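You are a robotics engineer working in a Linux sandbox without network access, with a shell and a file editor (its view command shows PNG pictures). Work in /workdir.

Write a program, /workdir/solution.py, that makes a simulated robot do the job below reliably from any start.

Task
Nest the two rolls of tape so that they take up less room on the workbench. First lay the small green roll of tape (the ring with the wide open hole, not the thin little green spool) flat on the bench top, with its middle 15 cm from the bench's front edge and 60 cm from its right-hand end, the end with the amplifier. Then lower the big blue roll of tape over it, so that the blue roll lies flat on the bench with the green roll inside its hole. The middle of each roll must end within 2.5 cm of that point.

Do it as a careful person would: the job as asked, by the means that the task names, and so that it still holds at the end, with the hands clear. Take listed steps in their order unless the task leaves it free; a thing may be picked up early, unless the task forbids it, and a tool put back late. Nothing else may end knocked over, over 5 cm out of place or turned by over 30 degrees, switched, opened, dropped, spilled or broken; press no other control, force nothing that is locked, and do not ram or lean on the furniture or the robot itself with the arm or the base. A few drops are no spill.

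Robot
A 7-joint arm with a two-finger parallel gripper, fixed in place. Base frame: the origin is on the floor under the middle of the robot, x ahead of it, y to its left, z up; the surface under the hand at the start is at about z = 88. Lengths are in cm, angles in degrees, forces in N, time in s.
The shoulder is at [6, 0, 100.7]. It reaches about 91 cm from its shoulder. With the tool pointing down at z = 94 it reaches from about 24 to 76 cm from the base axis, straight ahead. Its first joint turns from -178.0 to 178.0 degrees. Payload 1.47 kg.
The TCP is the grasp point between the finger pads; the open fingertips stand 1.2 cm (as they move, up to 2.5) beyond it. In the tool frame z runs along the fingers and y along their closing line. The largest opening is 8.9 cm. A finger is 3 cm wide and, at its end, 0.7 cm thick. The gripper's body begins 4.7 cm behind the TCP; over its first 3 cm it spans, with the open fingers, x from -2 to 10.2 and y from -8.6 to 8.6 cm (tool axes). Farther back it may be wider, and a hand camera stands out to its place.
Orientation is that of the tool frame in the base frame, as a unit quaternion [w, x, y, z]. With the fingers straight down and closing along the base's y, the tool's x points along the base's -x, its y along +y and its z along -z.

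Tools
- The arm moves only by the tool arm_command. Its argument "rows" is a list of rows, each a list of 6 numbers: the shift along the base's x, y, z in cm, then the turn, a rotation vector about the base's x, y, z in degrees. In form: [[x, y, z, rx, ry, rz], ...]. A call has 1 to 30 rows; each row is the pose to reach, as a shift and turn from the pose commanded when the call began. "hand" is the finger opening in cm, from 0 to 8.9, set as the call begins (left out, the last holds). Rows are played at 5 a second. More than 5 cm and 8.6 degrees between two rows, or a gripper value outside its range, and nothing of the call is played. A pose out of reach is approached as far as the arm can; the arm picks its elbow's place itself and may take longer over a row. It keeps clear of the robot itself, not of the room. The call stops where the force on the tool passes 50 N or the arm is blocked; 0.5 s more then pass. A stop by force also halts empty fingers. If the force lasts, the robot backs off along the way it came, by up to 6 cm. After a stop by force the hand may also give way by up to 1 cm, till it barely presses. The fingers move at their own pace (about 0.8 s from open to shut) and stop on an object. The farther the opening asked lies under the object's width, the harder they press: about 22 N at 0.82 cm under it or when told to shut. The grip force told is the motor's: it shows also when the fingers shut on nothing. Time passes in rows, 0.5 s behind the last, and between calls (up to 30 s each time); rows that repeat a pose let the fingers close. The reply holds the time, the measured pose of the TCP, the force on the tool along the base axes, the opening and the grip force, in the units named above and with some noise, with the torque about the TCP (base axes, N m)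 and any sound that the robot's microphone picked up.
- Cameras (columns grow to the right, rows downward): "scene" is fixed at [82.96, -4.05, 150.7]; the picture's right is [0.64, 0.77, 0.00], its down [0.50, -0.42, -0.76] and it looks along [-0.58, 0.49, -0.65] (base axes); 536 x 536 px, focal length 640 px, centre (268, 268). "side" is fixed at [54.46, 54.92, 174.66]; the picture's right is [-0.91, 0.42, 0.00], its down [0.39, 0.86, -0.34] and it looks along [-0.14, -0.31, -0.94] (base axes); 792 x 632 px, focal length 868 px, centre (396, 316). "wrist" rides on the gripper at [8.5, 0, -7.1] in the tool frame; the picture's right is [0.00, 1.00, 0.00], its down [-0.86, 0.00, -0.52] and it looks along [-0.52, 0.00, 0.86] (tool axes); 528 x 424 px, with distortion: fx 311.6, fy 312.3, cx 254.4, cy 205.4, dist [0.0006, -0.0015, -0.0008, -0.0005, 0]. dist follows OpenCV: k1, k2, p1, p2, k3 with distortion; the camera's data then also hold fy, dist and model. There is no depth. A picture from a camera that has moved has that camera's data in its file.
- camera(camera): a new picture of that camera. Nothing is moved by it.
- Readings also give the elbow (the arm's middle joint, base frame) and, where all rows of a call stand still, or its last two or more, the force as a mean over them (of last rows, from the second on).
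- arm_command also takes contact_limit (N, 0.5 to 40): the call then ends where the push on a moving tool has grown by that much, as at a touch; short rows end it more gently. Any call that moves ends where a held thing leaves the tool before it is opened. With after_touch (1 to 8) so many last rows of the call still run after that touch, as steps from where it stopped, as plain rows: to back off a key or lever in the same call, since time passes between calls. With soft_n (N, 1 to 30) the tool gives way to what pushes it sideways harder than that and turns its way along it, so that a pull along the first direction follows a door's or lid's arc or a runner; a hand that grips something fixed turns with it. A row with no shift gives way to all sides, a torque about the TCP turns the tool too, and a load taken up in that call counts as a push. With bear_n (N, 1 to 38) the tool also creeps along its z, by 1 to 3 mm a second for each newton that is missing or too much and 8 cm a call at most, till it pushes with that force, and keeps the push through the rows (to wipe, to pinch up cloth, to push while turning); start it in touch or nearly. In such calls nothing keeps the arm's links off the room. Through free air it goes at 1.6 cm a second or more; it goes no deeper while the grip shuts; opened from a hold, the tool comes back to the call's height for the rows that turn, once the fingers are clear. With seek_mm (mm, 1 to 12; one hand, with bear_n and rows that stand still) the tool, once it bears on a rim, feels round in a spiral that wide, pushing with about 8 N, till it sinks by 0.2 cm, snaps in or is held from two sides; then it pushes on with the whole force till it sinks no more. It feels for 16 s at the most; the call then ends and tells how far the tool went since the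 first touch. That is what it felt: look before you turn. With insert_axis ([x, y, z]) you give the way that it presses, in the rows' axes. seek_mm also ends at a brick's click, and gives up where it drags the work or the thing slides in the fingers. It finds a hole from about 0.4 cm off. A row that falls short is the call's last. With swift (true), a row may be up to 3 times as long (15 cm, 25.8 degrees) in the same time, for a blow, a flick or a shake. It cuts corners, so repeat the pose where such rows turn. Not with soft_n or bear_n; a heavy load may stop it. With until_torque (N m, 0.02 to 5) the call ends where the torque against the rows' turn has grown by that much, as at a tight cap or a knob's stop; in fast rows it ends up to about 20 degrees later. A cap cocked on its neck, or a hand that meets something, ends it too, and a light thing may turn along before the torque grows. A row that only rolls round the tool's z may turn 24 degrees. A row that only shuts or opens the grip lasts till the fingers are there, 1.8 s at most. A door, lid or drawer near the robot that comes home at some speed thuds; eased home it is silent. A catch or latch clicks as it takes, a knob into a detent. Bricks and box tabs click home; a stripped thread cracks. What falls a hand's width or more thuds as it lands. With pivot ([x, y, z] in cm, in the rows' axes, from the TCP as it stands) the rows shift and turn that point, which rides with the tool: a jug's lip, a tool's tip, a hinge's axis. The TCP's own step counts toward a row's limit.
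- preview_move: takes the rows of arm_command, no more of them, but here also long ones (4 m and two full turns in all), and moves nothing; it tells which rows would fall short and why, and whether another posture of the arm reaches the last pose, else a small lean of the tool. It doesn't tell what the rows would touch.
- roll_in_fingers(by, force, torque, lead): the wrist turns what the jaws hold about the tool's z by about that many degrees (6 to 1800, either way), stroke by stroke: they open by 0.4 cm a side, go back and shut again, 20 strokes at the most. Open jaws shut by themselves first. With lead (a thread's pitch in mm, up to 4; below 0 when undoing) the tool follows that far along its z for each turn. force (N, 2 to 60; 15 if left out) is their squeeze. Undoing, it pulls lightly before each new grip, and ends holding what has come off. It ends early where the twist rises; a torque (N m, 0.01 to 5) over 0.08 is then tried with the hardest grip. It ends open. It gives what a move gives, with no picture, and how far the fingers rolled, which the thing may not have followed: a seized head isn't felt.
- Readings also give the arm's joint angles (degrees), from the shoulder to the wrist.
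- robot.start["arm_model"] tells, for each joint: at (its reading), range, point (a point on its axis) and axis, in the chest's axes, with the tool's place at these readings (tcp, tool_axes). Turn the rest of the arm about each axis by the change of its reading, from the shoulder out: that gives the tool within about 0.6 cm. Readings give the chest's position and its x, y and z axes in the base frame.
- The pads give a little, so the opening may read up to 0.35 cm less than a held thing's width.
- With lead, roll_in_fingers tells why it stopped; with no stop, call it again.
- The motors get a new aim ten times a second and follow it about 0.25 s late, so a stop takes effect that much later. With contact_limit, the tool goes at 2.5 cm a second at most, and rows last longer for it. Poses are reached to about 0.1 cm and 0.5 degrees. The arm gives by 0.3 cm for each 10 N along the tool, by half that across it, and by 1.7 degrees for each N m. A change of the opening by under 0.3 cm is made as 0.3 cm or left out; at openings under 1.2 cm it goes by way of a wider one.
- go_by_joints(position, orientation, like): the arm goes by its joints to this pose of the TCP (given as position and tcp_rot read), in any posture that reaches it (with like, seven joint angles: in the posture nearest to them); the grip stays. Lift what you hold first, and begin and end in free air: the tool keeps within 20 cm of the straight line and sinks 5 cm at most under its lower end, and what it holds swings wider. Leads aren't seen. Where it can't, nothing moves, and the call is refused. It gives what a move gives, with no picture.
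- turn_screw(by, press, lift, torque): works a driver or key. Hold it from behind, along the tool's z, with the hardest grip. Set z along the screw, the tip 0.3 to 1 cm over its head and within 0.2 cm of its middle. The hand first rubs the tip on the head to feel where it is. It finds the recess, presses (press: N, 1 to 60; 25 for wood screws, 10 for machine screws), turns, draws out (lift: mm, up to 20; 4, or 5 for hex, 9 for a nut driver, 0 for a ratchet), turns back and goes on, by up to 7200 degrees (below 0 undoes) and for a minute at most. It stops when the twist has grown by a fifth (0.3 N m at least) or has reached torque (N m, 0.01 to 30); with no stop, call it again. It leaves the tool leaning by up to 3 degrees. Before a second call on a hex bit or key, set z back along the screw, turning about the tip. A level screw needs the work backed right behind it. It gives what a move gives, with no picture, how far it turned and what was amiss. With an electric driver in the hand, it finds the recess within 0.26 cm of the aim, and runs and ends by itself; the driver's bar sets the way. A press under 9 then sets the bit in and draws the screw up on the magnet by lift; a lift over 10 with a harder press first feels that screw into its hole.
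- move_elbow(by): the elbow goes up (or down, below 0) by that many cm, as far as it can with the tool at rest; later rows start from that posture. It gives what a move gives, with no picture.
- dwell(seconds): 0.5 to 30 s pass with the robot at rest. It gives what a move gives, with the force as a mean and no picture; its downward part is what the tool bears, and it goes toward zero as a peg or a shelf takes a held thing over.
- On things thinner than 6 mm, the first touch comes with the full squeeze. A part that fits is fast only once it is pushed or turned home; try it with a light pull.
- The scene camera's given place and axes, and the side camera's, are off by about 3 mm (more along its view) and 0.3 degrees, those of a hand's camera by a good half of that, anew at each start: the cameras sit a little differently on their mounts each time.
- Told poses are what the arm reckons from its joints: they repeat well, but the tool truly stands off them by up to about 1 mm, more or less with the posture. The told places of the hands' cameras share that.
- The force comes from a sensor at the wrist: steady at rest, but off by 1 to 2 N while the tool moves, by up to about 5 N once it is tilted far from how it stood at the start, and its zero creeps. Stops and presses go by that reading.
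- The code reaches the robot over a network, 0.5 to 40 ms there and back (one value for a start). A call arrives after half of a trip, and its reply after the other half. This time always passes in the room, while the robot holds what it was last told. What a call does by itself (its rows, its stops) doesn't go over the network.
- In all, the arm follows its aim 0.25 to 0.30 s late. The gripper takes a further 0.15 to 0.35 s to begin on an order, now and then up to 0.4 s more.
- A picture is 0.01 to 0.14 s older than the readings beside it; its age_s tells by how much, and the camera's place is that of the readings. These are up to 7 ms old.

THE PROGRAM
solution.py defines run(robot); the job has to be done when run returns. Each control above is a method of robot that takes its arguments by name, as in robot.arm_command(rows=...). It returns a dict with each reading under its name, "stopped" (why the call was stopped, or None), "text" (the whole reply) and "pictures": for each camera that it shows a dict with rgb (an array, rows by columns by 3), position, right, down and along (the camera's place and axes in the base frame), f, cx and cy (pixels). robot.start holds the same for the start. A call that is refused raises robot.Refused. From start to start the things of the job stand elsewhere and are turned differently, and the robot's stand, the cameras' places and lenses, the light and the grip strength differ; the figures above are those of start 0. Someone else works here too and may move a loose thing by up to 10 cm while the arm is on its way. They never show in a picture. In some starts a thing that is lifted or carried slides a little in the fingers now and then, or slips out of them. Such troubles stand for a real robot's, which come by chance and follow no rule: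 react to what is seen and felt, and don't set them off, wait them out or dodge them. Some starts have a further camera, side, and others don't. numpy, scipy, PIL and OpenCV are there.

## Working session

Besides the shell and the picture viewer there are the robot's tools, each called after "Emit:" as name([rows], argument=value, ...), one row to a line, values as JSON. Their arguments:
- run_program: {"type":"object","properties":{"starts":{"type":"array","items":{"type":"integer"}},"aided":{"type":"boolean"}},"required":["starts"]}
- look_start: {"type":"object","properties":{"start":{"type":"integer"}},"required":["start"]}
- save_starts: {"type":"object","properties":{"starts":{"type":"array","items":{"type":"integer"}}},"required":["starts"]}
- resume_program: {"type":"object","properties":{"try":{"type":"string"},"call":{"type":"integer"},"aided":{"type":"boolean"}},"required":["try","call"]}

Start 0 reads:
time_s: 0.0
position: [22.75, 44.51, 112.59]
tcp_rot: [0.0, 0.0, 1.0, 0.0]
ft_force: [0.0, 0.0, 0.0]
torque: [0.0, 0.0, 0.0]
opening: 8.88
grasp_force: 0.0
joint angles: [68.6, 0.7, 0.8, 90.0, 0.0, 89.3, -110.6]
elbow: [8.02, 5.29, 129.9]
chest position: [-0.01, 0.02, 100.71]
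chest axes: [[1.0, 0.0, 0.0], [0.0, 1.0, 0.0], [0.0, 0.0, 1.0]]
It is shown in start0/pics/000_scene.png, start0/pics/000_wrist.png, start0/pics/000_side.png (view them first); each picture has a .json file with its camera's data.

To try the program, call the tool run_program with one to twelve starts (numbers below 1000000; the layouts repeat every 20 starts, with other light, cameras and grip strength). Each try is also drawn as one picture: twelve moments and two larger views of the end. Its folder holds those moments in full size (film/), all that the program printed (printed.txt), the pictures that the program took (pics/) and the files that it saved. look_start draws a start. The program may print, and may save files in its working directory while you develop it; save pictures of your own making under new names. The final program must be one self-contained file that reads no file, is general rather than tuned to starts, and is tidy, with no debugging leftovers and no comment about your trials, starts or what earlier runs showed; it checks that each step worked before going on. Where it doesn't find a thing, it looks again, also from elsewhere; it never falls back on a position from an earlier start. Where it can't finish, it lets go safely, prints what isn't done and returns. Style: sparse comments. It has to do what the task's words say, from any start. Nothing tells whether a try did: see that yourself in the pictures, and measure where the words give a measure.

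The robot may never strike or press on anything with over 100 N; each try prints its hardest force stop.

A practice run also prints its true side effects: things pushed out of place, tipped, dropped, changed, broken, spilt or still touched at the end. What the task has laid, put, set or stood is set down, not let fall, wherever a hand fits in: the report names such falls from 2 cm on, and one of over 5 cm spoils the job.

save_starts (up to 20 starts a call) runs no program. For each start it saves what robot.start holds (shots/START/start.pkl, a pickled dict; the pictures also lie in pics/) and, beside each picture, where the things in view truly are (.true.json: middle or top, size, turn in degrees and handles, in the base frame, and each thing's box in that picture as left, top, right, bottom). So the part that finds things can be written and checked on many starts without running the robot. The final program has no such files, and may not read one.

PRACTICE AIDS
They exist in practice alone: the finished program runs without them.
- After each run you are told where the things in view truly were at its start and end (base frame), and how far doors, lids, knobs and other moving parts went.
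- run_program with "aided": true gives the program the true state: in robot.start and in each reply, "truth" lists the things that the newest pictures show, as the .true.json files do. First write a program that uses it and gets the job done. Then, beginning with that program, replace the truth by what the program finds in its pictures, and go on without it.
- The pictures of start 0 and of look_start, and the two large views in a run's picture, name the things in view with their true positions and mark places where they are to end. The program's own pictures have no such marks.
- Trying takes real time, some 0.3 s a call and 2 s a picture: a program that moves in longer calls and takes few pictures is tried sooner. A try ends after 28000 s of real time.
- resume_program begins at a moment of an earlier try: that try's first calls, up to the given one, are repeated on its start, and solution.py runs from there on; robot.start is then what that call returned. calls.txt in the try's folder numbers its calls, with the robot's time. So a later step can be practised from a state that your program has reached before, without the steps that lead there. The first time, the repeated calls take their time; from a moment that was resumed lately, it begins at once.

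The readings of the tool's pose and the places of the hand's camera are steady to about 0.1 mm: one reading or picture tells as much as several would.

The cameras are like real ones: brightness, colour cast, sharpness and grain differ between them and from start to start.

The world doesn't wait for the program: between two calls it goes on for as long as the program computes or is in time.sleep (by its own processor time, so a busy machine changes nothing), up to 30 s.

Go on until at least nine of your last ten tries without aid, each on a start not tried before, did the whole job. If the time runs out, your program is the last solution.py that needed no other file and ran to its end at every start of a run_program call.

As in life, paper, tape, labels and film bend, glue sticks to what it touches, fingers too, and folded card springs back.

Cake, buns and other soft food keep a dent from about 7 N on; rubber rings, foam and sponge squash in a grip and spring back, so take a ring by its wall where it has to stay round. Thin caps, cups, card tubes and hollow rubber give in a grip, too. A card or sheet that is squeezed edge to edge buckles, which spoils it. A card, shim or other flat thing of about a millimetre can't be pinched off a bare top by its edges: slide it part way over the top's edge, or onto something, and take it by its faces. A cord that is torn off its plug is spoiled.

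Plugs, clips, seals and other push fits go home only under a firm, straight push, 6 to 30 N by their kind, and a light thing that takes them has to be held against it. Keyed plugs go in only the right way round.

```bash
cd /workdir; ls -laR . | head -50; cat start0/pics/*.json; nproc; python3 -c "import cv2, numpy, scipy; print(cv2.__version__, numpy.__version__, scipy.__version__)"
```

```text
.:
total 16
drwxr-xr-x  4 agent agent 4096 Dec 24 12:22 .
drwxr-xr-x 22 root  root  4096 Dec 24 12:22 ..
drwxr-xr-x  2 agent agent 4096 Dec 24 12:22 pics
drwxr-xr-x  3 agent agent 4096 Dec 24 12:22 start0

./pics:
total 8
drwxr-xr-x 2 agent agent 4096 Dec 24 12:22 .
drwxr-xr-x 4 agent agent 4096 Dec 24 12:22 ..

./start0:
total 12
drwxr-xr-x 3 agent agent 4096 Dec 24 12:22 .
drwxr-xr-x 4 agent agent 4096 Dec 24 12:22 ..
drwxr-xr-x 2 agent agent 4096 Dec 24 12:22 pics

./start0/pics:
total 1768
drwxr-xr-x 2 agent agent   4096 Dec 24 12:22 .
drwxr-xr-x 3 agent agent   4096 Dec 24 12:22 ..
-rw-r--r-- 1 agent agent    190 Jan  1  1970 000_scene.json
-rw-r--r-- 1 agent agent 549189 Jan  1  1970 000_scene.png
-rw-r--r-- 1 agent agent    196 Jan  1  1970 000_side.json
-rw-r--r-- 1 agent agent 904492 Jan  1  1970 000_side.png
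-rw-r--r-- 1 agent agent    273 Jan  1  1970 000_wrist.json
-rw-r--r-- 1 agent agent 329675 Jan  1  1970 000_wrist.png
{"position": [82.96, -4.05, 150.7], "right": [0.6439, 0.7651, 0.0], "down": [0.5, -0.4207, -0.757], "along": [-0.5792, 0.4874, -0.6535], "f": 640.5, "cx": 268.0, "cy": 268.0, "age_s": 0.038}{"position": [54.46, 54.92, 174.66], "right": [-0.9087, 0.4175, 0.0], "down": [0.3932, 0.8559, -0.3358], "along": [-0.1402, -0.3052, -0.9419], "f": 868.2, "cx": 396.0, "cy": 316.0, "age_s": 0.029}{"position": [14.29, 44.57, 119.67], "right": [-0.0005, 1.0, 0.0001], "down": [0.8554, 0.0003, 0.5181], "along": [0.5181, 0.0004, -0.8554], "f": 311.6, "cx": 254.4, "cy": 205.4, "fy": 312.3, "dist": [0.0006, -0.0015, -0.0008, -0.0005, 0], "model": "radial", "age_s": 0.017}2
4.12.0 2.3.5 1.16.1
```

View /workdir/start0/pics/000_scene.png

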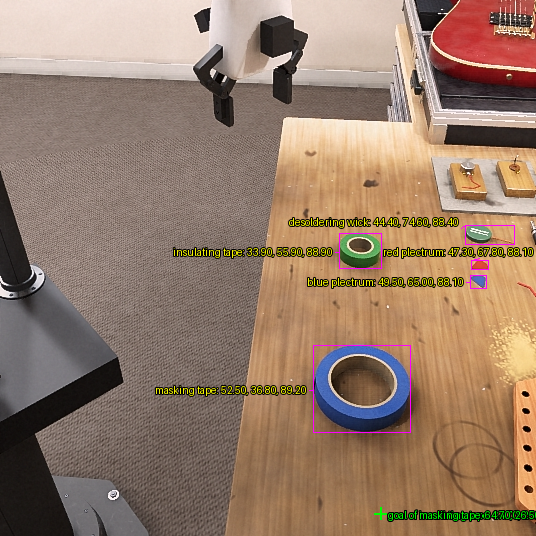

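View /workdir/start0/pics/000_wrist.png

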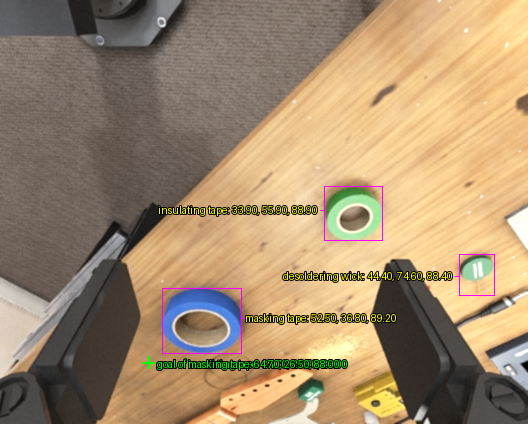

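View /workdir/start0/pics/000_side.png

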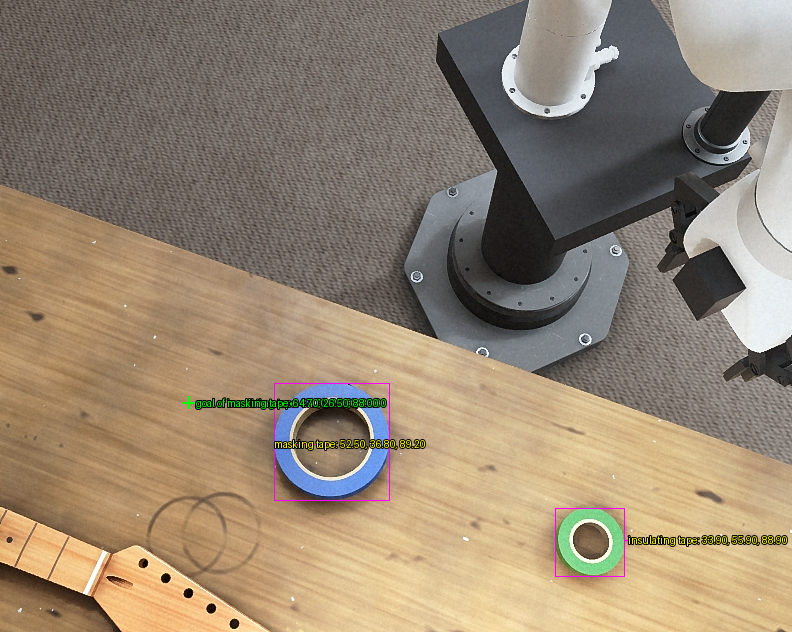

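Emit:
save_starts(starts=[0,1,2,3,4,5,6,7,8,9,10,11,12,13,14,15,16,17,18,19])

```text
shots/0: start.pkl, pics/000_scene.true.json, pics/000_wrist.true.json, pics/000_side.true.json
shots/1: start.pkl, pics/000_scene.true.json, pics/000_wrist.true.json, pics/000_side.true.json
shots/2: start.pkl, pics/000_scene.true.json, pics/000_wrist.true.json, pics/000_side.true.json
shots/3: start.pkl, pics/000_scene.true.json, pics/000_wrist.true.json, pics/000_side.true.json
shots/4: start.pkl, pics/000_scene.true.json, pics/000_wrist.true.json, pics/000_side.true.json
shots/5: start.pkl, pics/000_scene.true.json, pics/000_wrist.true.json, pics/000_side.true.json
shots/6: start.pkl, pics/000_scene.true.json, pics/000_wrist.true.json, pics/000_side.true.json
shots/7: start.pkl, pics/000_scene.true.json, pics/000_wrist.true.json, pics/000_side.true.json
shots/8: start.pkl, pics/000_scene.true.json, pics/000_wrist.true.json, pics/000_side.true.json
shots/9: start.pkl, pics/000_scene.true.json, pics/000_wrist.true.json, pics/000_side.true.json
shots/10: start.pkl, pics/000_scene.true.json, pics/000_wrist.true.json, pics/000_side.true.json
shots/11: start.pkl, pics/000_scene.true.json, pics/000_wrist.true.json, pics/000_side.true.json
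shots/12: start.pkl, pics/000_scene.true.json, pics/000_wrist.true.json, pics/000_side.true.json
shots/13: start.pkl, pics/000_scene.true.json, pics/000_wrist.true.json, pics/000_side.true.json
shots/14: start.pkl, pics/000_scene.true.json, pics/000_wrist.true.json, pics/000_side.true.json
shots/15: start.pkl, pics/000_scene.true.json, pics/000_wrist.true.json, pics/000_side.true.json
shots/16: start.pkl, pics/000_scene.true.json, pics/000_wrist.true.json, pics/000_side.true.json
shots/17: start.pkl, pics/000_scene.true.json, pics/000_wrist.true.json, pics/000_side.true.json
shots/18: start.pkl, pics/000_scene.true.json, pics/000_wrist.true.json, pics/000_side.true.json
shots/19: start.pkl, pics/000_scene.true.json, pics/000_wrist.true.json, pics/000_side.true.json
```

```bash
cd /workdir; ls shots/0 shots/0/pics; cat shots/0/pics/*.true.json; python3 -c "
import pickle
s=pickle.load(open('shots/0/start.pkl','rb'))
for k,v in s.items():
    if k=='pictures':
        for c,p in v.items(): print(c,{a:(b if a!='rgb' else b.shape) for a,b in p.items()})
    else: print(k,':',v)
"
```

```text
shots/0:
pics
start.pkl

shots/0/pics:
000_scene.json
000_scene.png
000_scene.true.json
000_side.json
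000_side.png
000_side.true.json
000_wrist.json
000_wrist.png
000_wrist.true.json
{"time_s": 0.0, "things": [{"name": "insulating tape", "centre": [33.9, 55.9, 88.9], "size": [6.2, 6.2, 1.9], "yaw": -90.0, "tilt": 0, "foot_top_z": [88.0, 89.9], "box": [339, 233, 381, 268]}, {"name": "workbench top", "top": [76.0, 56.2, 88.0], "size": [144.0, 87.0], "yaw": -45.0}, {"name": "masking tape", "centre": [52.5, 36.8, 89.2], "size": [11.2, 11.2, 2.5], "yaw": -41.0, "tilt": 0, "foot_top_z": [88.0, 90.5], "box": [313, 345, 410, 432]}, {"name": "blue plectrum", "centre": [49.5, 65.0, 88.1], "size": [2.2, 2.6, 0.1], "yaw": 55.0, "tilt": 0, "foot_top_z": [88.0, 88.1], "box": [470, 275, 486, 288]}, {"name": "red plectrum", "centre": [47.3, 67.8, 88.1], "size": [2.2, 2.6, 0.1], "yaw": -15.0, "tilt": 0, "foot_top_z": [88.0, 88.1], "box": [471, 260, 488, 269]}, {"name": "desoldering wick", "centre": [44.4, 74.6, 88.4], "size": [7.5, 4.0, 0.8], "yaw": 25.0, "tilt": 0, "foot_top_z": [88.0, 88.8], "box": [465, 225, 514, 244]}]}{"time_s": 0.0, "things": [{"name": "insulating tape", "centre": [33.9, 55.9, 88.9], "size": [6.2, 6.2, 1.9], "yaw": -90.0, "tilt": 0, "foot_top_z": [88.0, 89.9], "box": [555, 508, 624, 576]}, {"name": "workbench top", "top": [76.0, 56.2, 88.0], "size": [144.0, 87.0], "yaw": -45.0}, {"name": "masking tape", "centre": [52.5, 36.8, 89.2], "size": [11.2, 11.2, 2.5], "yaw": -41.0, "tilt": 0, "foot_top_z": [88.0, 90.5], "box": [274, 383, 389, 500]}, {"name": "blue plectrum", "centre": [49.5, 65.0, 88.1], "size": [2.2, 2.6, 0.1], "yaw": 55.0, "tilt": 0, "foot_top_z": [88.0, 88.1]}, {"name": "red plectrum", "centre": [47.3, 67.8, 88.1], "size": [2.2, 2.6, 0.1], "yaw": -15.0, "tilt": 0, "foot_top_z": [88.0, 88.1]}, {"name": "desoldering wick", "centre": [44.4, 74.6, 88.4], "size":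 [7.5, 4.0, 0.8], "yaw": 25.0, "tilt": 0, "foot_top_z": [88.0, 88.8]}]}{"time_s": 0.0, "things": [{"name": "insulating tape", "centre": [33.9, 55.9, 88.9], "size": [6.2, 6.2, 1.9], "yaw": -90.0, "tilt": 0, "foot_top_z": [88.0, 89.9], "box": [324, 186, 382, 240]}, {"name": "workbench top", "top": [76.0, 56.2, 88.0], "size": [144.0, 87.0], "yaw": -45.0}, {"name": "masking tape", "centre": [52.5, 36.8, 89.2], "size": [11.2, 11.2, 2.5], "yaw": -41.0, "tilt": 0, "foot_top_z": [88.0, 90.5], "box": [162, 288, 241, 353]}, {"name": "blue plectrum", "centre": [49.5, 65.0, 88.1], "size": [2.2, 2.6, 0.1], "yaw": 55.0, "tilt": 0, "foot_top_z": [88.0, 88.1]}, {"name": "red plectrum", "centre": [47.3, 67.8, 88.1], "size": [2.2, 2.6, 0.1], "yaw": -15.0, "tilt": 0, "foot_top_z": [88.0, 88.1]}, {"name": "desoldering wick", "centre": [44.4, 74.6, 88.4], "size": [7.5, 4.0, 0.8], "yaw": 25.0, "tilt": 0, "foot_top_z": [88.0, 88.8], "box": [459, 254, 494, 295]}]}stopped : None
text : time_s: 0.0
position: [22.75, 44.51, 112.59]
tcp_rot: [0.0, 0.0, 1.0, 0.0]
ft_force: [0.0, 0.0, 0.0]
torque: [0.0, 0.0, 0.0]
opening: 8.88
grasp_force: 0.0
joint angles: [68.6, 0.7, 0.8, 90.0, 0.0, 89.3, -110.6]
elbow: [8.02, 5.29, 129.9]
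chest position: [-0.01, 0.02, 100.71]
chest axes: [[1.0, 0.0, 0.0], [0.0, 1.0, 0.0], [0.0, 0.0, 1.0]]
time_s : 0.0
position : [22.75, 44.51, 112.59]
tcp_rot : [0.0, 0.0, 1.0, 0.0]
ft_force : [0.0, 0.0, 0.0]
torque : [0.0, 0.0, 0.0]
opening : 8.88
grasp_force : 0.0
joint angles : [68.6, 0.7, 0.8, 90.0, 0.0, 89.3, -110.6]
elbow : [8.02, 5.29, 129.9]
chest position : [-0.01, 0.02, 100.71]
chest axes : [[1.0, 0.0, 0.0], [0.0, 1.0, 0.0], [0.0, 0.0, 1.0]]
scene {'position': array([ 82.96,  -4.05, 150.7 ]), 'right': array([0.6439, 0.7651, 0.    ]), 'down': array([ 0.5   , -0.4207, -0.757 ]), 'along': array([-0.5792,  0.4874, -0.6535]), 'f': 640.5, 'cx': 268.0, 'cy': 268.0, 'age_s': 0.038, 'rgb': (536, 536, 3)}
wrist {'position': array([ 14.29,  44.57, 119.67]), 'right': array([-5.e-04,  1.e+00,  1.e-04]), 'down': array([8.554e-01, 3.000e-04, 5.181e-01]), 'along': array([ 5.181e-01,  4.000e-04, -8.554e-01]), 'f': 311.6, 'cx': 254.4, 'cy': 205.4, 'fy': 312.3, 'dist': array([ 0.0006, -0.0015, -0.0008, -0.0005,  0.    ]), 'model': 'radial', 'age_s': 0.017, 'rgb': (424, 528, 3)}
side {'position': array([ 54.46,  54.92, 174.66]), 'right': array([-0.9087,  0.4175,  0.    ]), 'down': array([ 0.3932,  0.8559, -0.3358]), 'along': array([-0.1402, -0.3052, -0.9419]), 'f': 868.2, 'cx': 396.0, 'cy': 316.0, 'age_s': 0.029, 'rgb': (632, 792, 3)}
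arm_model : {'at': [68.57, 0.71, 0.81, 89.96, -0.01, 89.32, -110.63], 'range': [[-175.0, 175.0], [-116.0, 118.0], [-175.0, 175.0], [-3.0, 181.0], [-175.0, 175.0], [-95.0, 178.0], [-175.0, 175.0]], 'point': [[6.0, 0.0, 0.0], [6.0, 0.0, 0.0], [6.13, 0.34, 29.3], [7.98, 5.25, 29.23], [20.07, 37.39, 36.58], [20.07, 37.39, 36.58], [22.75, 44.51, 26.88]], 'axis': [[0.0, 0.0, 1.0], [-0.9309, 0.3654, 0.0], [0.0045, 0.0116, 0.9999], [-0.9359, 0.3521, 0.0002], [0.3521, 0.9359, -0.0117], [-0.936, 0.3521, -0.0001], [0.0001, 0.0001, -1.0]], 'slides': [False, False, False, False, False, False, False], 'tcp': [22.75, 44.51, 11.9], 'tool_axes': [[-1.0, -0.0002, -0.0001], [-0.0002, 1.0, 0.0001], [0.0001, 0.0001, -1.0]]}
```

```bash
cd /workdir; mkdir -p tmp; cat > tmp/mont.py <<'E'
import pickle, numpy as np, cv2
for cam in ['scene','wrist','side']:
    ims=[]
    for i in range(20):
        s=pickle.load(open(f'shots/{i}/start.pkl','rb'))
        p=s['pictures'].get(cam)
        im=np.zeros((380,380,3),np.uint8)
        if p is not None:
            r=p['rgb']; k=380/max(r.shape[:2]); r=cv2.resize(r,None,fx=k,fy=k,interpolation=cv2.INTER_AREA)
            im[:r.shape[0],:r.shape[1]]=r[:380,:380]
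        cv2.putText(im,str(i),(5,25),0,0.9,(255,255,0),2)
        ims.append(im)
    m=np.vstack([np.hstack(ims[j*5:j*5+5]) for j in range(4)])
    cv2.imwrite(f'tmp/m_{cam}.png',m[...,::-1])
for i in range(20):
    s=pickle.load(open(f'shots/{i}/start.pkl','rb'))
    print(i,s['position'],s['tcp_rot'],{c:(p['position'],p['rgb'].shape,p['f']) for c,p in s['pictures'].items()})
E
python3 tmp/mont.py
```

```text
0 [22.75, 44.51, 112.59] [0.0, 0.0, 1.0, 0.0] {'scene': (array([ 82.96,  -4.05, 150.7 ]), (536, 536, 3), 640.5), 'wrist': (array([ 14.29,  44.57, 119.67]), (424, 528, 3), 311.6), 'side': (array([ 54.46,  54.92, 174.66]), (632, 792, 3), 868.2)}
1 [39.04, 3.44, 109.82] [0.001, 0.0, 1.0, -0.001] {'scene': (array([ 97.89,  20.85, 148.81]), (536, 536, 3), 559.3), 'wrist': (array([ 30.5 ,   3.39, 116.87]), (424, 528, 3), 311.6), 'side': (array([ 44.5 ,  24.42, 180.93]), (632, 792, 3), 620.6)}
2 [17.11, 41.76, 119.02] [-0.001, -0.001, 1.0, -0.001] {'scene': (array([101.9 ,  15.17, 145.54]), (536, 536, 3), 635.8), 'wrist': (array([  8.65,  41.7 , 126.1 ]), (424, 528, 3), 311.6), 'side': (array([ 38.41,   3.03, 173.95]), (632, 792, 3), 674.0)}
3 [30.38, 34.89, 115.7] [0.0, -0.001, 1.0, 0.0] {'scene': (array([ 72.81, -29.33, 146.41]), (536, 536, 3), 698.0), 'wrist': (array([ 21.82,  34.91, 122.75]), (424, 528, 3), 311.6), 'side': (array([ 45.48,  18.65, 178.08]), (632, 792, 3), 654.1)}
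4 [37.04, -6.01, 108.64] [-0.001, -0.001, 1.0, 0.002] {'scene': (array([ 85.44, -20.11, 152.24]), (536, 536, 3), 569.8), 'wrist': (array([ 28.57,  -6.07, 115.72]), (424, 528, 3), 311.6), 'side': (array([ 86.07,  35.56, 206.74]), (632, 792, 3), 868.2)}
5 [30.86, 42.13, 115.18] [0.001, 0.001, 1.0, 0.0] {'scene': (array([  1.19,  75.2 , 148.27]), (536, 536, 3), 587.4), 'wrist': (array([ 22.33,  42.21, 122.21]), (424, 528, 3), 311.6), 'side': (array([ 61.28,  29.12, 178.91]), (632, 792, 3), 688.8)}
6 [35.83, 32.68, 109.69] [-0.001, 0.0, 1.0, 0.0] {'scene': (array([ 77.46,   0.43, 162.65]), (536, 536, 3), 616.5), 'wrist': (array([ 27.4 ,  32.71, 116.72]), (424, 528, 3), 311.6), 'side': (array([ 21.39,  38.37, 175.43]), (632, 792, 3), 703.9)}
7 [11.05, 43.21, 110.03] [0.0, 0.0, 1.0, 0.0] {'scene': (array([ 50.11,  89.04, 157.  ]), (536, 536, 3), 538.9), 'wrist': (array([  2.53,  43.28, 117.04]), (424, 528, 3), 311.6), 'side': (array([ 47.5 ,  27.55, 180.76]), (632, 792, 3), 638.4)}
8 [38.13, 9.05, 112.87] [0.0, 0.0, 1.0, -0.001] {'scene': (array([ 10.98,  80.47, 158.33]), (536, 536, 3), 599.7), 'wrist': (array([ 29.65,   8.99, 119.92]), (424, 528, 3), 311.6), 'side': (array([ 35.97,  25.3 , 182.69]), (632, 792, 3), 777.5)}
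9 [35.91, 5.59, 108.9] [-0.001, 0.0, 1.0, 0.001] {'scene': (array([ 10.62,  61.49, 166.14]), (536, 536, 3), 574.2), 'wrist': (array([ 27.39,   5.54, 115.96]), (424, 528, 3), 311.6), 'side': (array([ 64.65,  25.09, 175.3 ]), (632, 792, 3), 681.4)}
10 [38.28, 30.43, 118.46] [0.0, -0.001, 1.0, 0.0] {'scene': (array([ -1.72,  67.15, 148.29]), (536, 536, 3), 672.7), 'wrist': (array([ 29.85,  30.39, 125.53]), (424, 528, 3), 311.6), 'side': (array([ 55.93,  32.12, 177.3 ]), (632, 792, 3), 751.6)}
11 [39.1, 1.66, 114.72] [-0.001, 0.0, 1.0, -0.002] {'scene': (array([ 77.91, -14.83, 151.92]), (536, 536, 3), 645.3), 'wrist': (array([ 30.64,   1.71, 121.78]), (424, 528, 3), 311.6), 'side': (array([ 41.32,  32.34, 178.43]), (632, 792, 3), 742.7)}
12 [41.95, 29.26, 108.51] [0.0, 0.0, 1.0, -0.001] {'scene': (array([ 77.95,  74.16, 154.71]), (536, 536, 3), 565.8), 'wrist': (array([ 33.48,  29.26, 115.56]), (424, 528, 3), 311.6), 'side': (array([ 44.37,  77.24, 206.25]), (632, 792, 3), 868.2)}
13 [35.16, 40.21, 112.32] [0.0, -0.001, 1.0, 0.0] {'scene': (array([ 66.31,  79.94, 155.51]), (536, 536, 3), 553.5), 'wrist': (array([ 26.61,  40.24, 119.39]), (424, 528, 3), 311.6), 'side': (array([ 31.93,   7.25, 178.61]), (632, 792, 3), 646.6)}
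14 [39.08, -2.7, 108.19] [0.0, -0.002, 1.0, 0.0] {'scene': (array([ -1.58,  52.06, 166.63]), (536, 536, 3), 604.8), 'wrist': (array([ 30.54,  -2.78, 115.26]), (424, 528, 3), 311.6), 'side': (array([ 74.79,  38.98, 211.02]), (632, 792, 3), 868.2)}
15 [40.62, -7.95, 118.75] [0.0, 0.0, 1.0, 0.0] {'scene': (array([ 87.9 , -22.35, 148.74]), (536, 536, 3), 605.1), 'wrist': (array([ 32.13,  -7.93, 125.8 ]), (424, 528, 3), 311.6), 'side': (array([ 20.84,  34.79, 183.97]), (632, 792, 3), 711.7)}
16 [38.81, -5.05, 112.79] [0.0, 0.0, 1.0, 0.0] {'scene': (array([ 94.56,  -7.28, 143.54]), (536, 536, 3), 645.7), 'wrist': (array([ 30.2 ,  -5.06, 119.8 ]), (424, 528, 3), 311.6), 'side': (array([ 51.76,  29.14, 181.62]), (632, 792, 3), 643.0)}
17 [22.58, 33.65, 114.03] [0.0, 0.0, 1.0, 0.0] {'scene': (array([ 75.96,  49.49, 165.62]), (536, 536, 3), 557.3), 'wrist': (array([ 14.04,  33.6 , 121.09]), (424, 528, 3), 311.6), 'side': (array([ 32.68,   3.48, 210.88]), (632, 792, 3), 868.2)}
18 [45.93, 19.75, 108.65] [0.0, -0.001, 1.0, 0.0] {'scene': (array([-10.27,  50.98, 152.73]), (536, 536, 3), 635.0), 'wrist': (array([ 37.47,  19.71, 115.72]), (424, 528, 3), 311.6), 'side': (array([ 64.11,  33.65, 174.66]), (632, 792, 3), 771.4)}
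19 [38.8, -5.18, 114.65] [0.0, 0.0, 1.0, 0.0] {'scene': (array([ 80.41,  23.98, 166.32]), (536, 536, 3), 555.7), 'wrist': (array([ 30.26,  -5.19, 121.71]), (424, 528, 3), 311.6), 'side': (array([ 13.11,  44.08, 174.42]), (632, 792, 3), 706.9)}
```

View /workdir/tmp/m_scene.png

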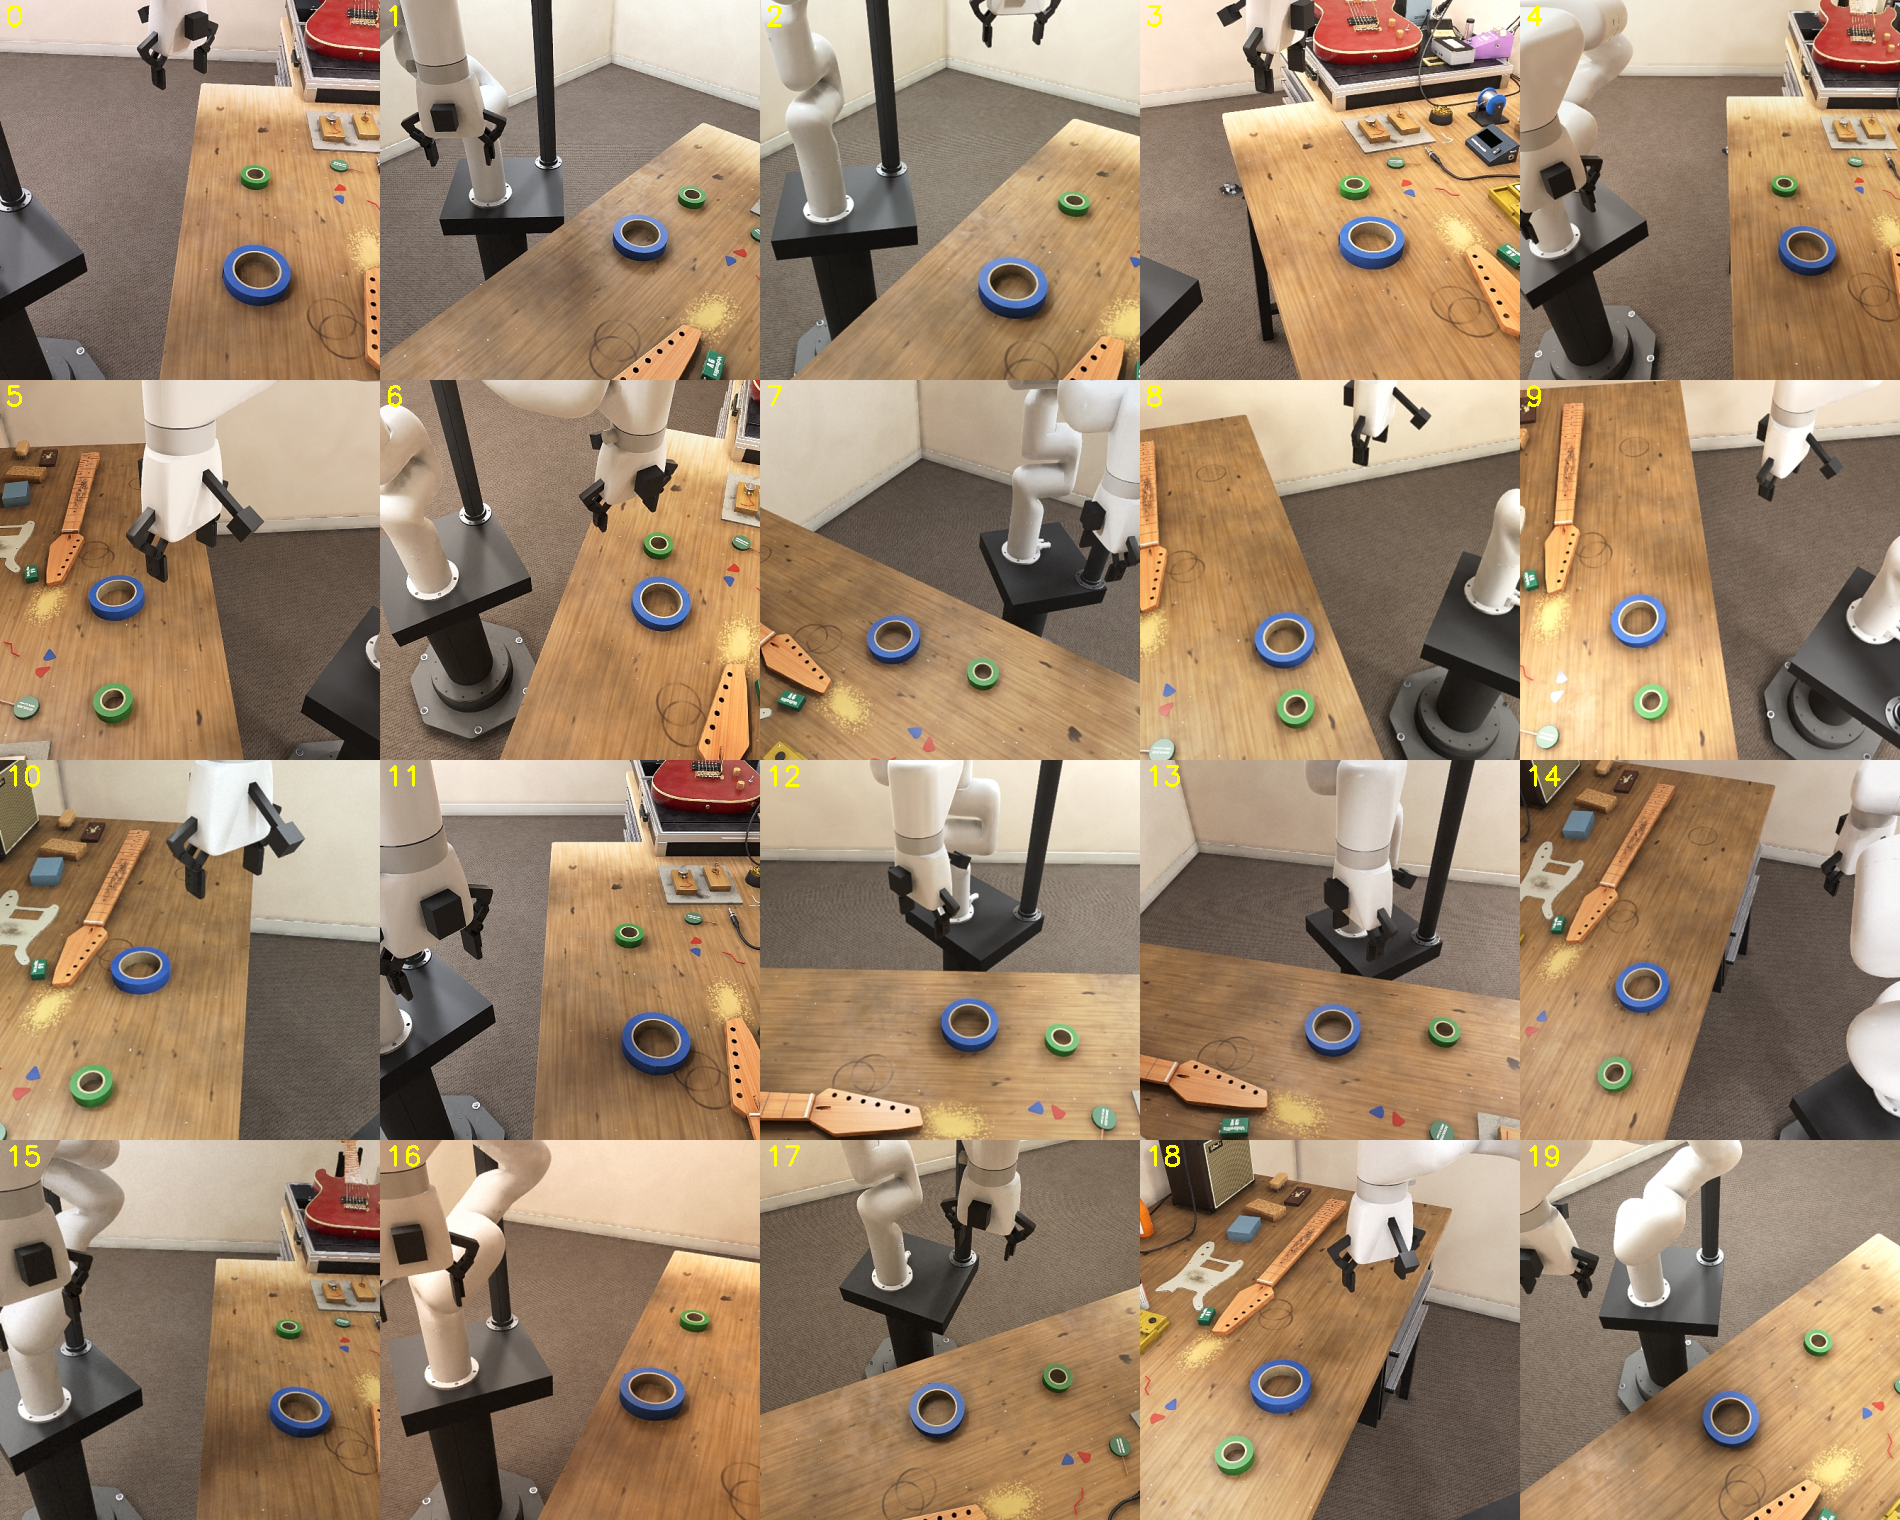

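View /workdir/tmp/m_side.png

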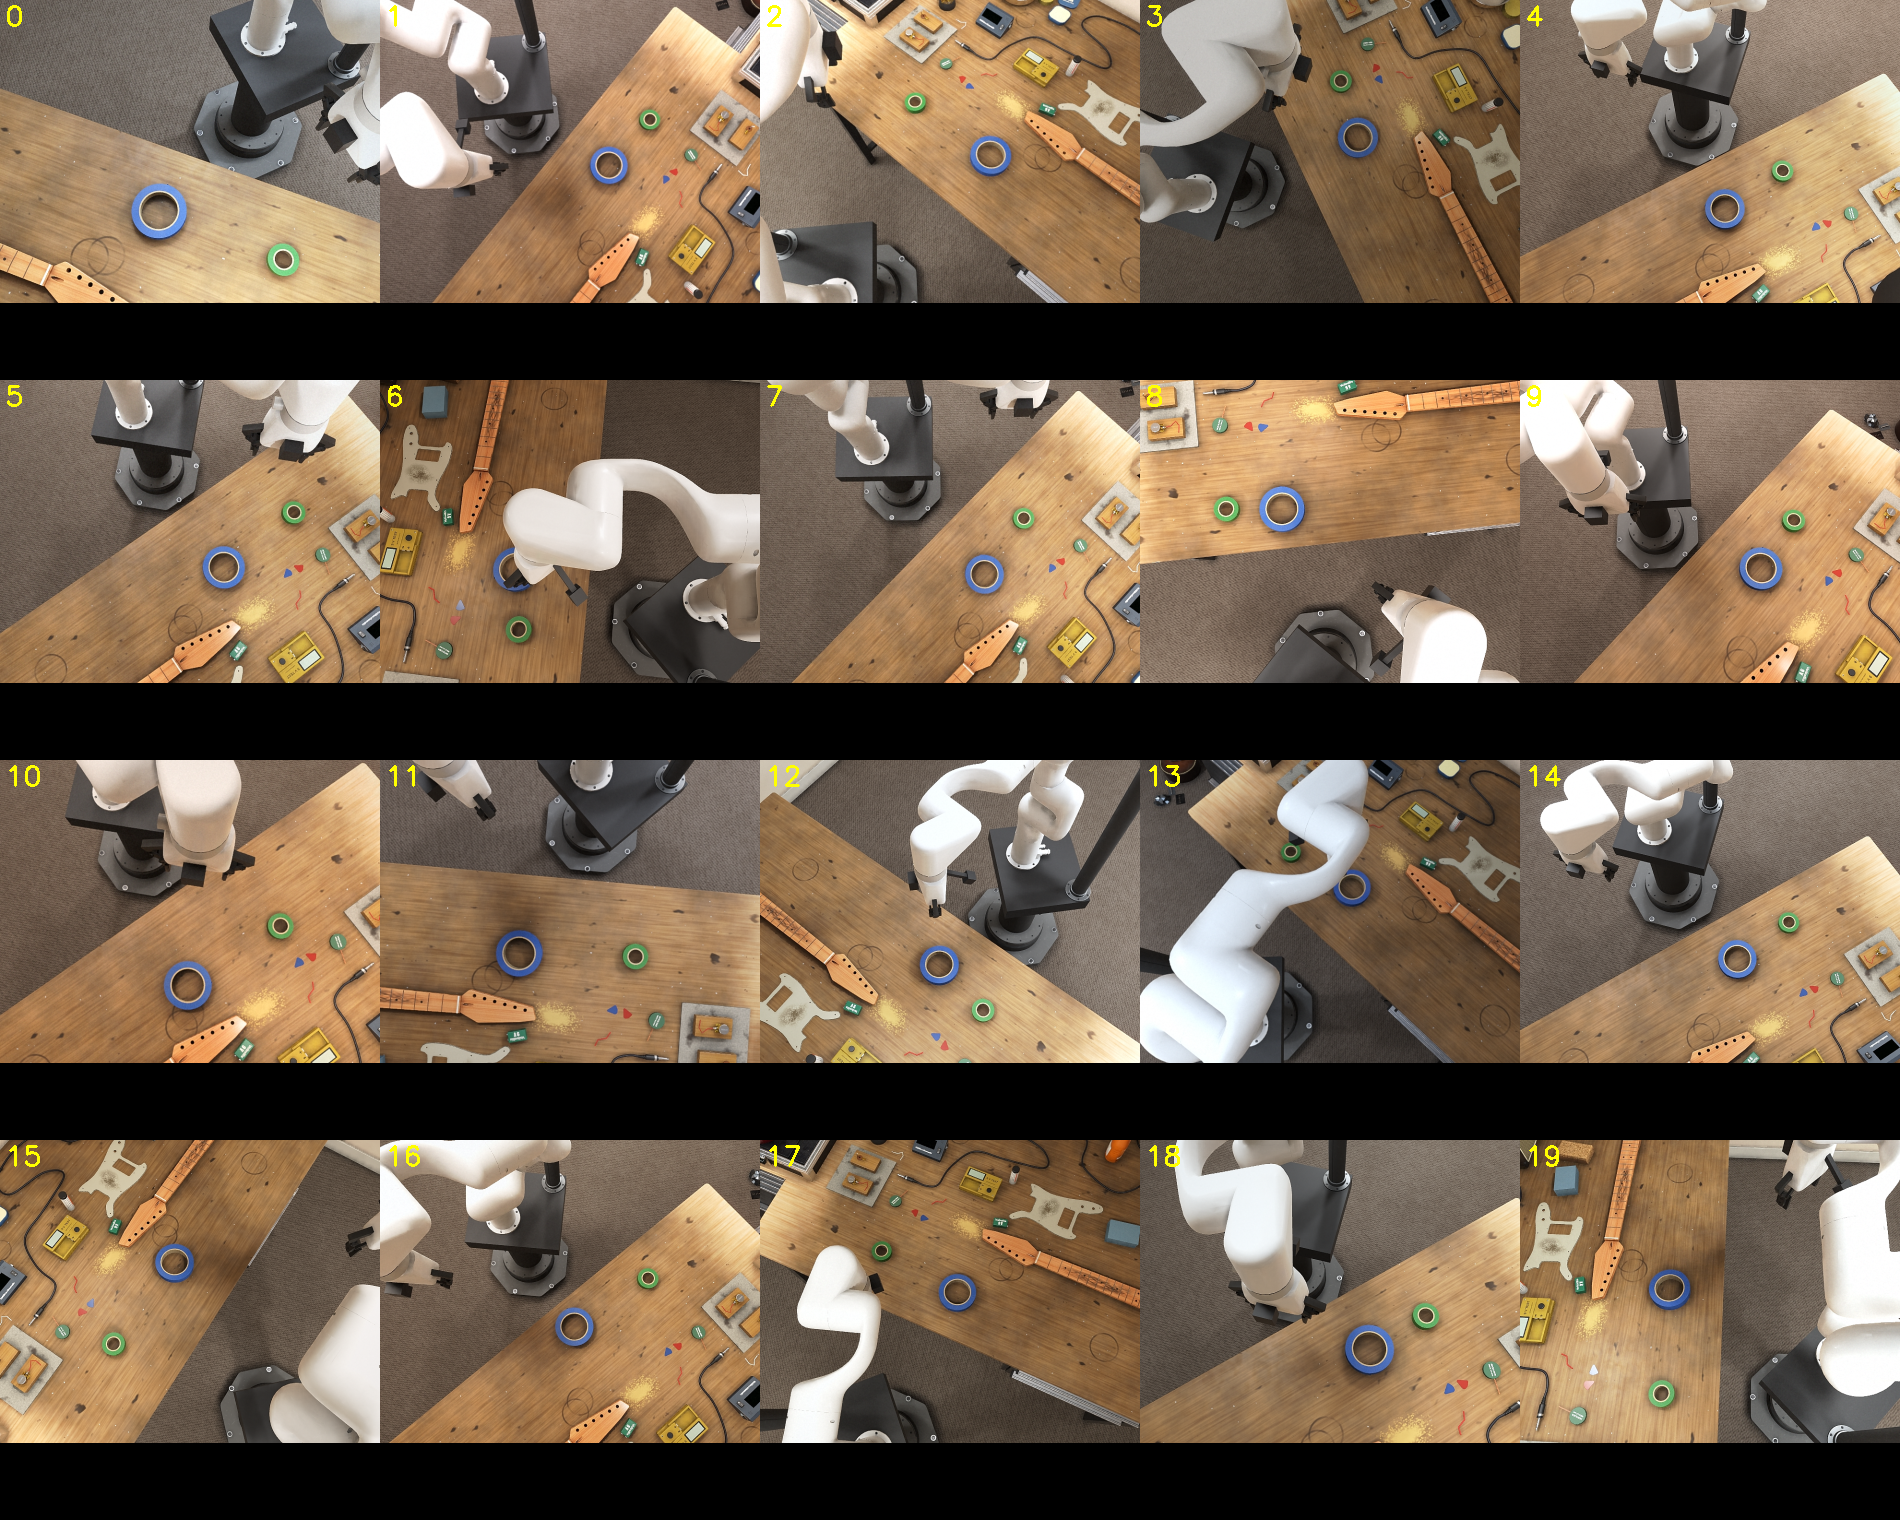

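View /workdir/tmp/m_wrist.png

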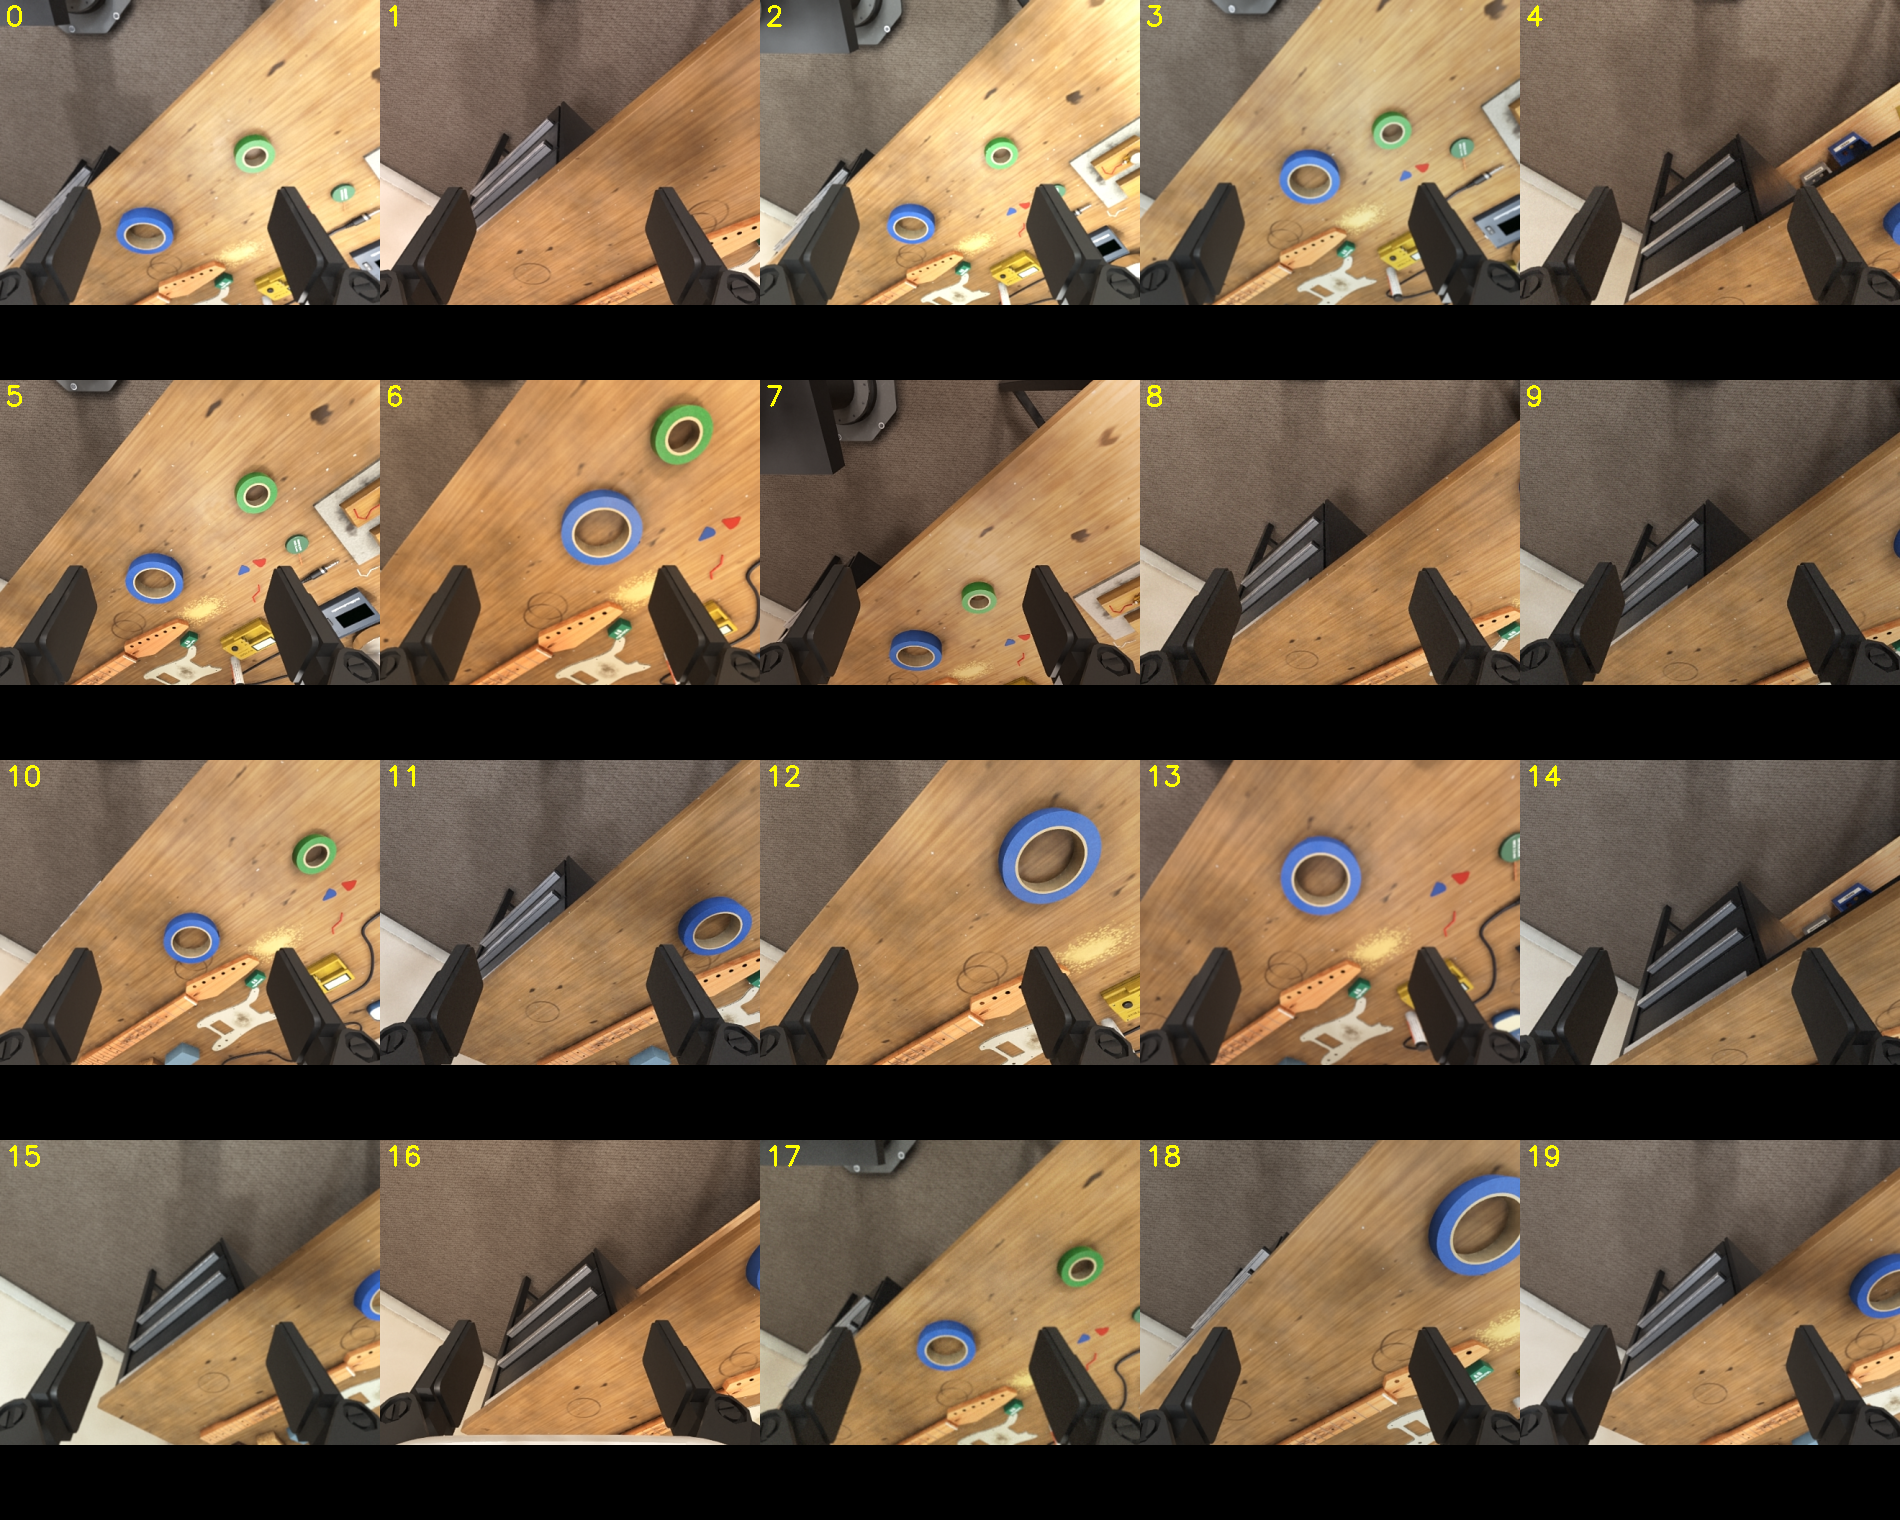

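```bash
cd /workdir; cat > tmp/tr.py <<'E'
import json, glob, numpy as np
for i in range(20):
    T={}
    for f in glob.glob(f'shots/{i}/pics/*.true.json'):
        for t in json.load(open(f))['things']: T[t['name']]=t
    b=T['workbench top']; a=np.radians(b['yaw']); c=np.array(b['top'][:2])
    u=np.array([np.cos(a),np.sin(a)]); v=np.array([-u[1],u[0]])
    def loc(p): d=np.array(p[:2])-c; return np.round([b['size'][0]/2-d@u, d@v+b['size'][1]/2],1)
    g=c+u*(b['size'][0]/2-60)+v*(15-b['size'][1]/2)
    cor=c+u*(b['size'][0]/2)+v*(-b['size'][1]/2)
    print(i,b['top'],b['size'],b['yaw'],'goal',g.round(1),'r',np.linalg.norm(g).round(1),'corner',cor.round(1),'robot',loc([0,0]))
    for n,t in T.items():
        if n!='workbench top': print('      ',n,t.get('centre'),t['size'],t.get('tilt'),loc(t['centre']), np.linalg.norm(t['centre'][:2]).round(1))
E
python3 tmp/tr.py
```

```text
0 [76.0, 56.2, 88.0] [144.0, 87.0] -45.0 goal [64.3 27.6] r 70.0 corner [ 96.2 -25.5] robot [ 86. -50.]
       insulating tape [33.9, 55.9, 88.9] [6.2, 6.2, 1.9] 0 [101.6  13.5] 65.4
       masking tape [52.5, 36.8, 89.2] [11.2, 11.2, 2.5] 0 [74.9 13.2] 64.1
       blue plectrum [49.5, 65.0, 88.1] [2.2, 2.6, 0.1] 0 [97. 31.] 81.7
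       red plectrum [47.3, 67.8, 88.1] [2.2, 2.6, 0.1] 0 [100.5  31.4] 82.7
       desoldering wick [44.4, 74.6, 88.4] [7.5, 4.0, 0.8] 0 [107.4  34.2] 86.8
1 [72.5, 45.6, 88.0] [144.0, 87.0] -45.0 goal [60.8 17. ] r 63.2 corner [ 92.7 -36.1] robot [ 91. -40.]
       insulating tape [26.9, 51.7, 88.9] [6.2, 6.2, 1.9] 0 [108.6  15.6] 58.3
       masking tape [39.7, 37.2, 89.2] [11.2, 11.2, 2.5] 0 [89.3 14.4] 54.4
2 [76.0, 49.2, 88.0] [144.0, 87.0] -45.0 goal [64.3 20.6] r 67.5 corner [ 96.2 -32.5] robot [ 91. -45.]
       insulating tape [32.4, 53.0, 88.9] [6.2, 6.2, 1.9] 0 [105.5  15.4] 62.1
       masking tape [52.5, 34.1, 89.2] [11.2, 11.2, 2.5] 0 [77.9 16.2] 62.6
3 [76.0, 42.1, 88.0] [144.0, 87.0] -45.0 goal [64.3 13.5] r 65.7 corner [ 96.2 -39.6] robot [ 96. -40.]
       insulating tape [39.0, 46.3, 88.9] [6.2, 6.2, 1.9] 0 [101.1  20.3] 60.5
       masking tape [48.9, 32.3, 89.2] [11.2, 11.2, 2.5] 0 [84.2 17.4] 58.6
       blue plectrum [49.5, 50.8, 88.1] [2.2, 2.6, 0.1] 0 [96.9 30.9] 70.9
       red plectrum [47.3, 53.7, 88.1] [2.2, 2.6, 0.1] 0 [100.5  31.4] 71.6
       desoldering wick [44.3, 60.5, 88.4] [7.5, 4.0, 0.8] 0 [107.4  34.1] 75.0
       red hookup wire [34.4, 68.1, 90.8] [4.2, 3.4, 0.8] 0 [119.8  32.5] 76.3
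       wire offcut [55.9, 54.6, 88.2] [5.3, 1.6, 0.5] 0 [95.1 38.1] 78.1
       pot holding block [33.2, 69.3, 89.5] [9.0, 5.0, 1.8] 0 [121.5  32.5] 76.8
       volume pot [32.1, 70.4, 90.3] [3.4, 2.5, 2.6] 0 [123.1  32.5] 77.4Traceback (most recent call last):
  File "/workdir/tmp/tr.py", line 6, in <module>
    b=T['workbench top']; a=np.radians(b['yaw']); c=np.array(b['top'][:2])
      ~^^^^^^^^^^^^^^^^^
KeyError: 'workbench top'
```

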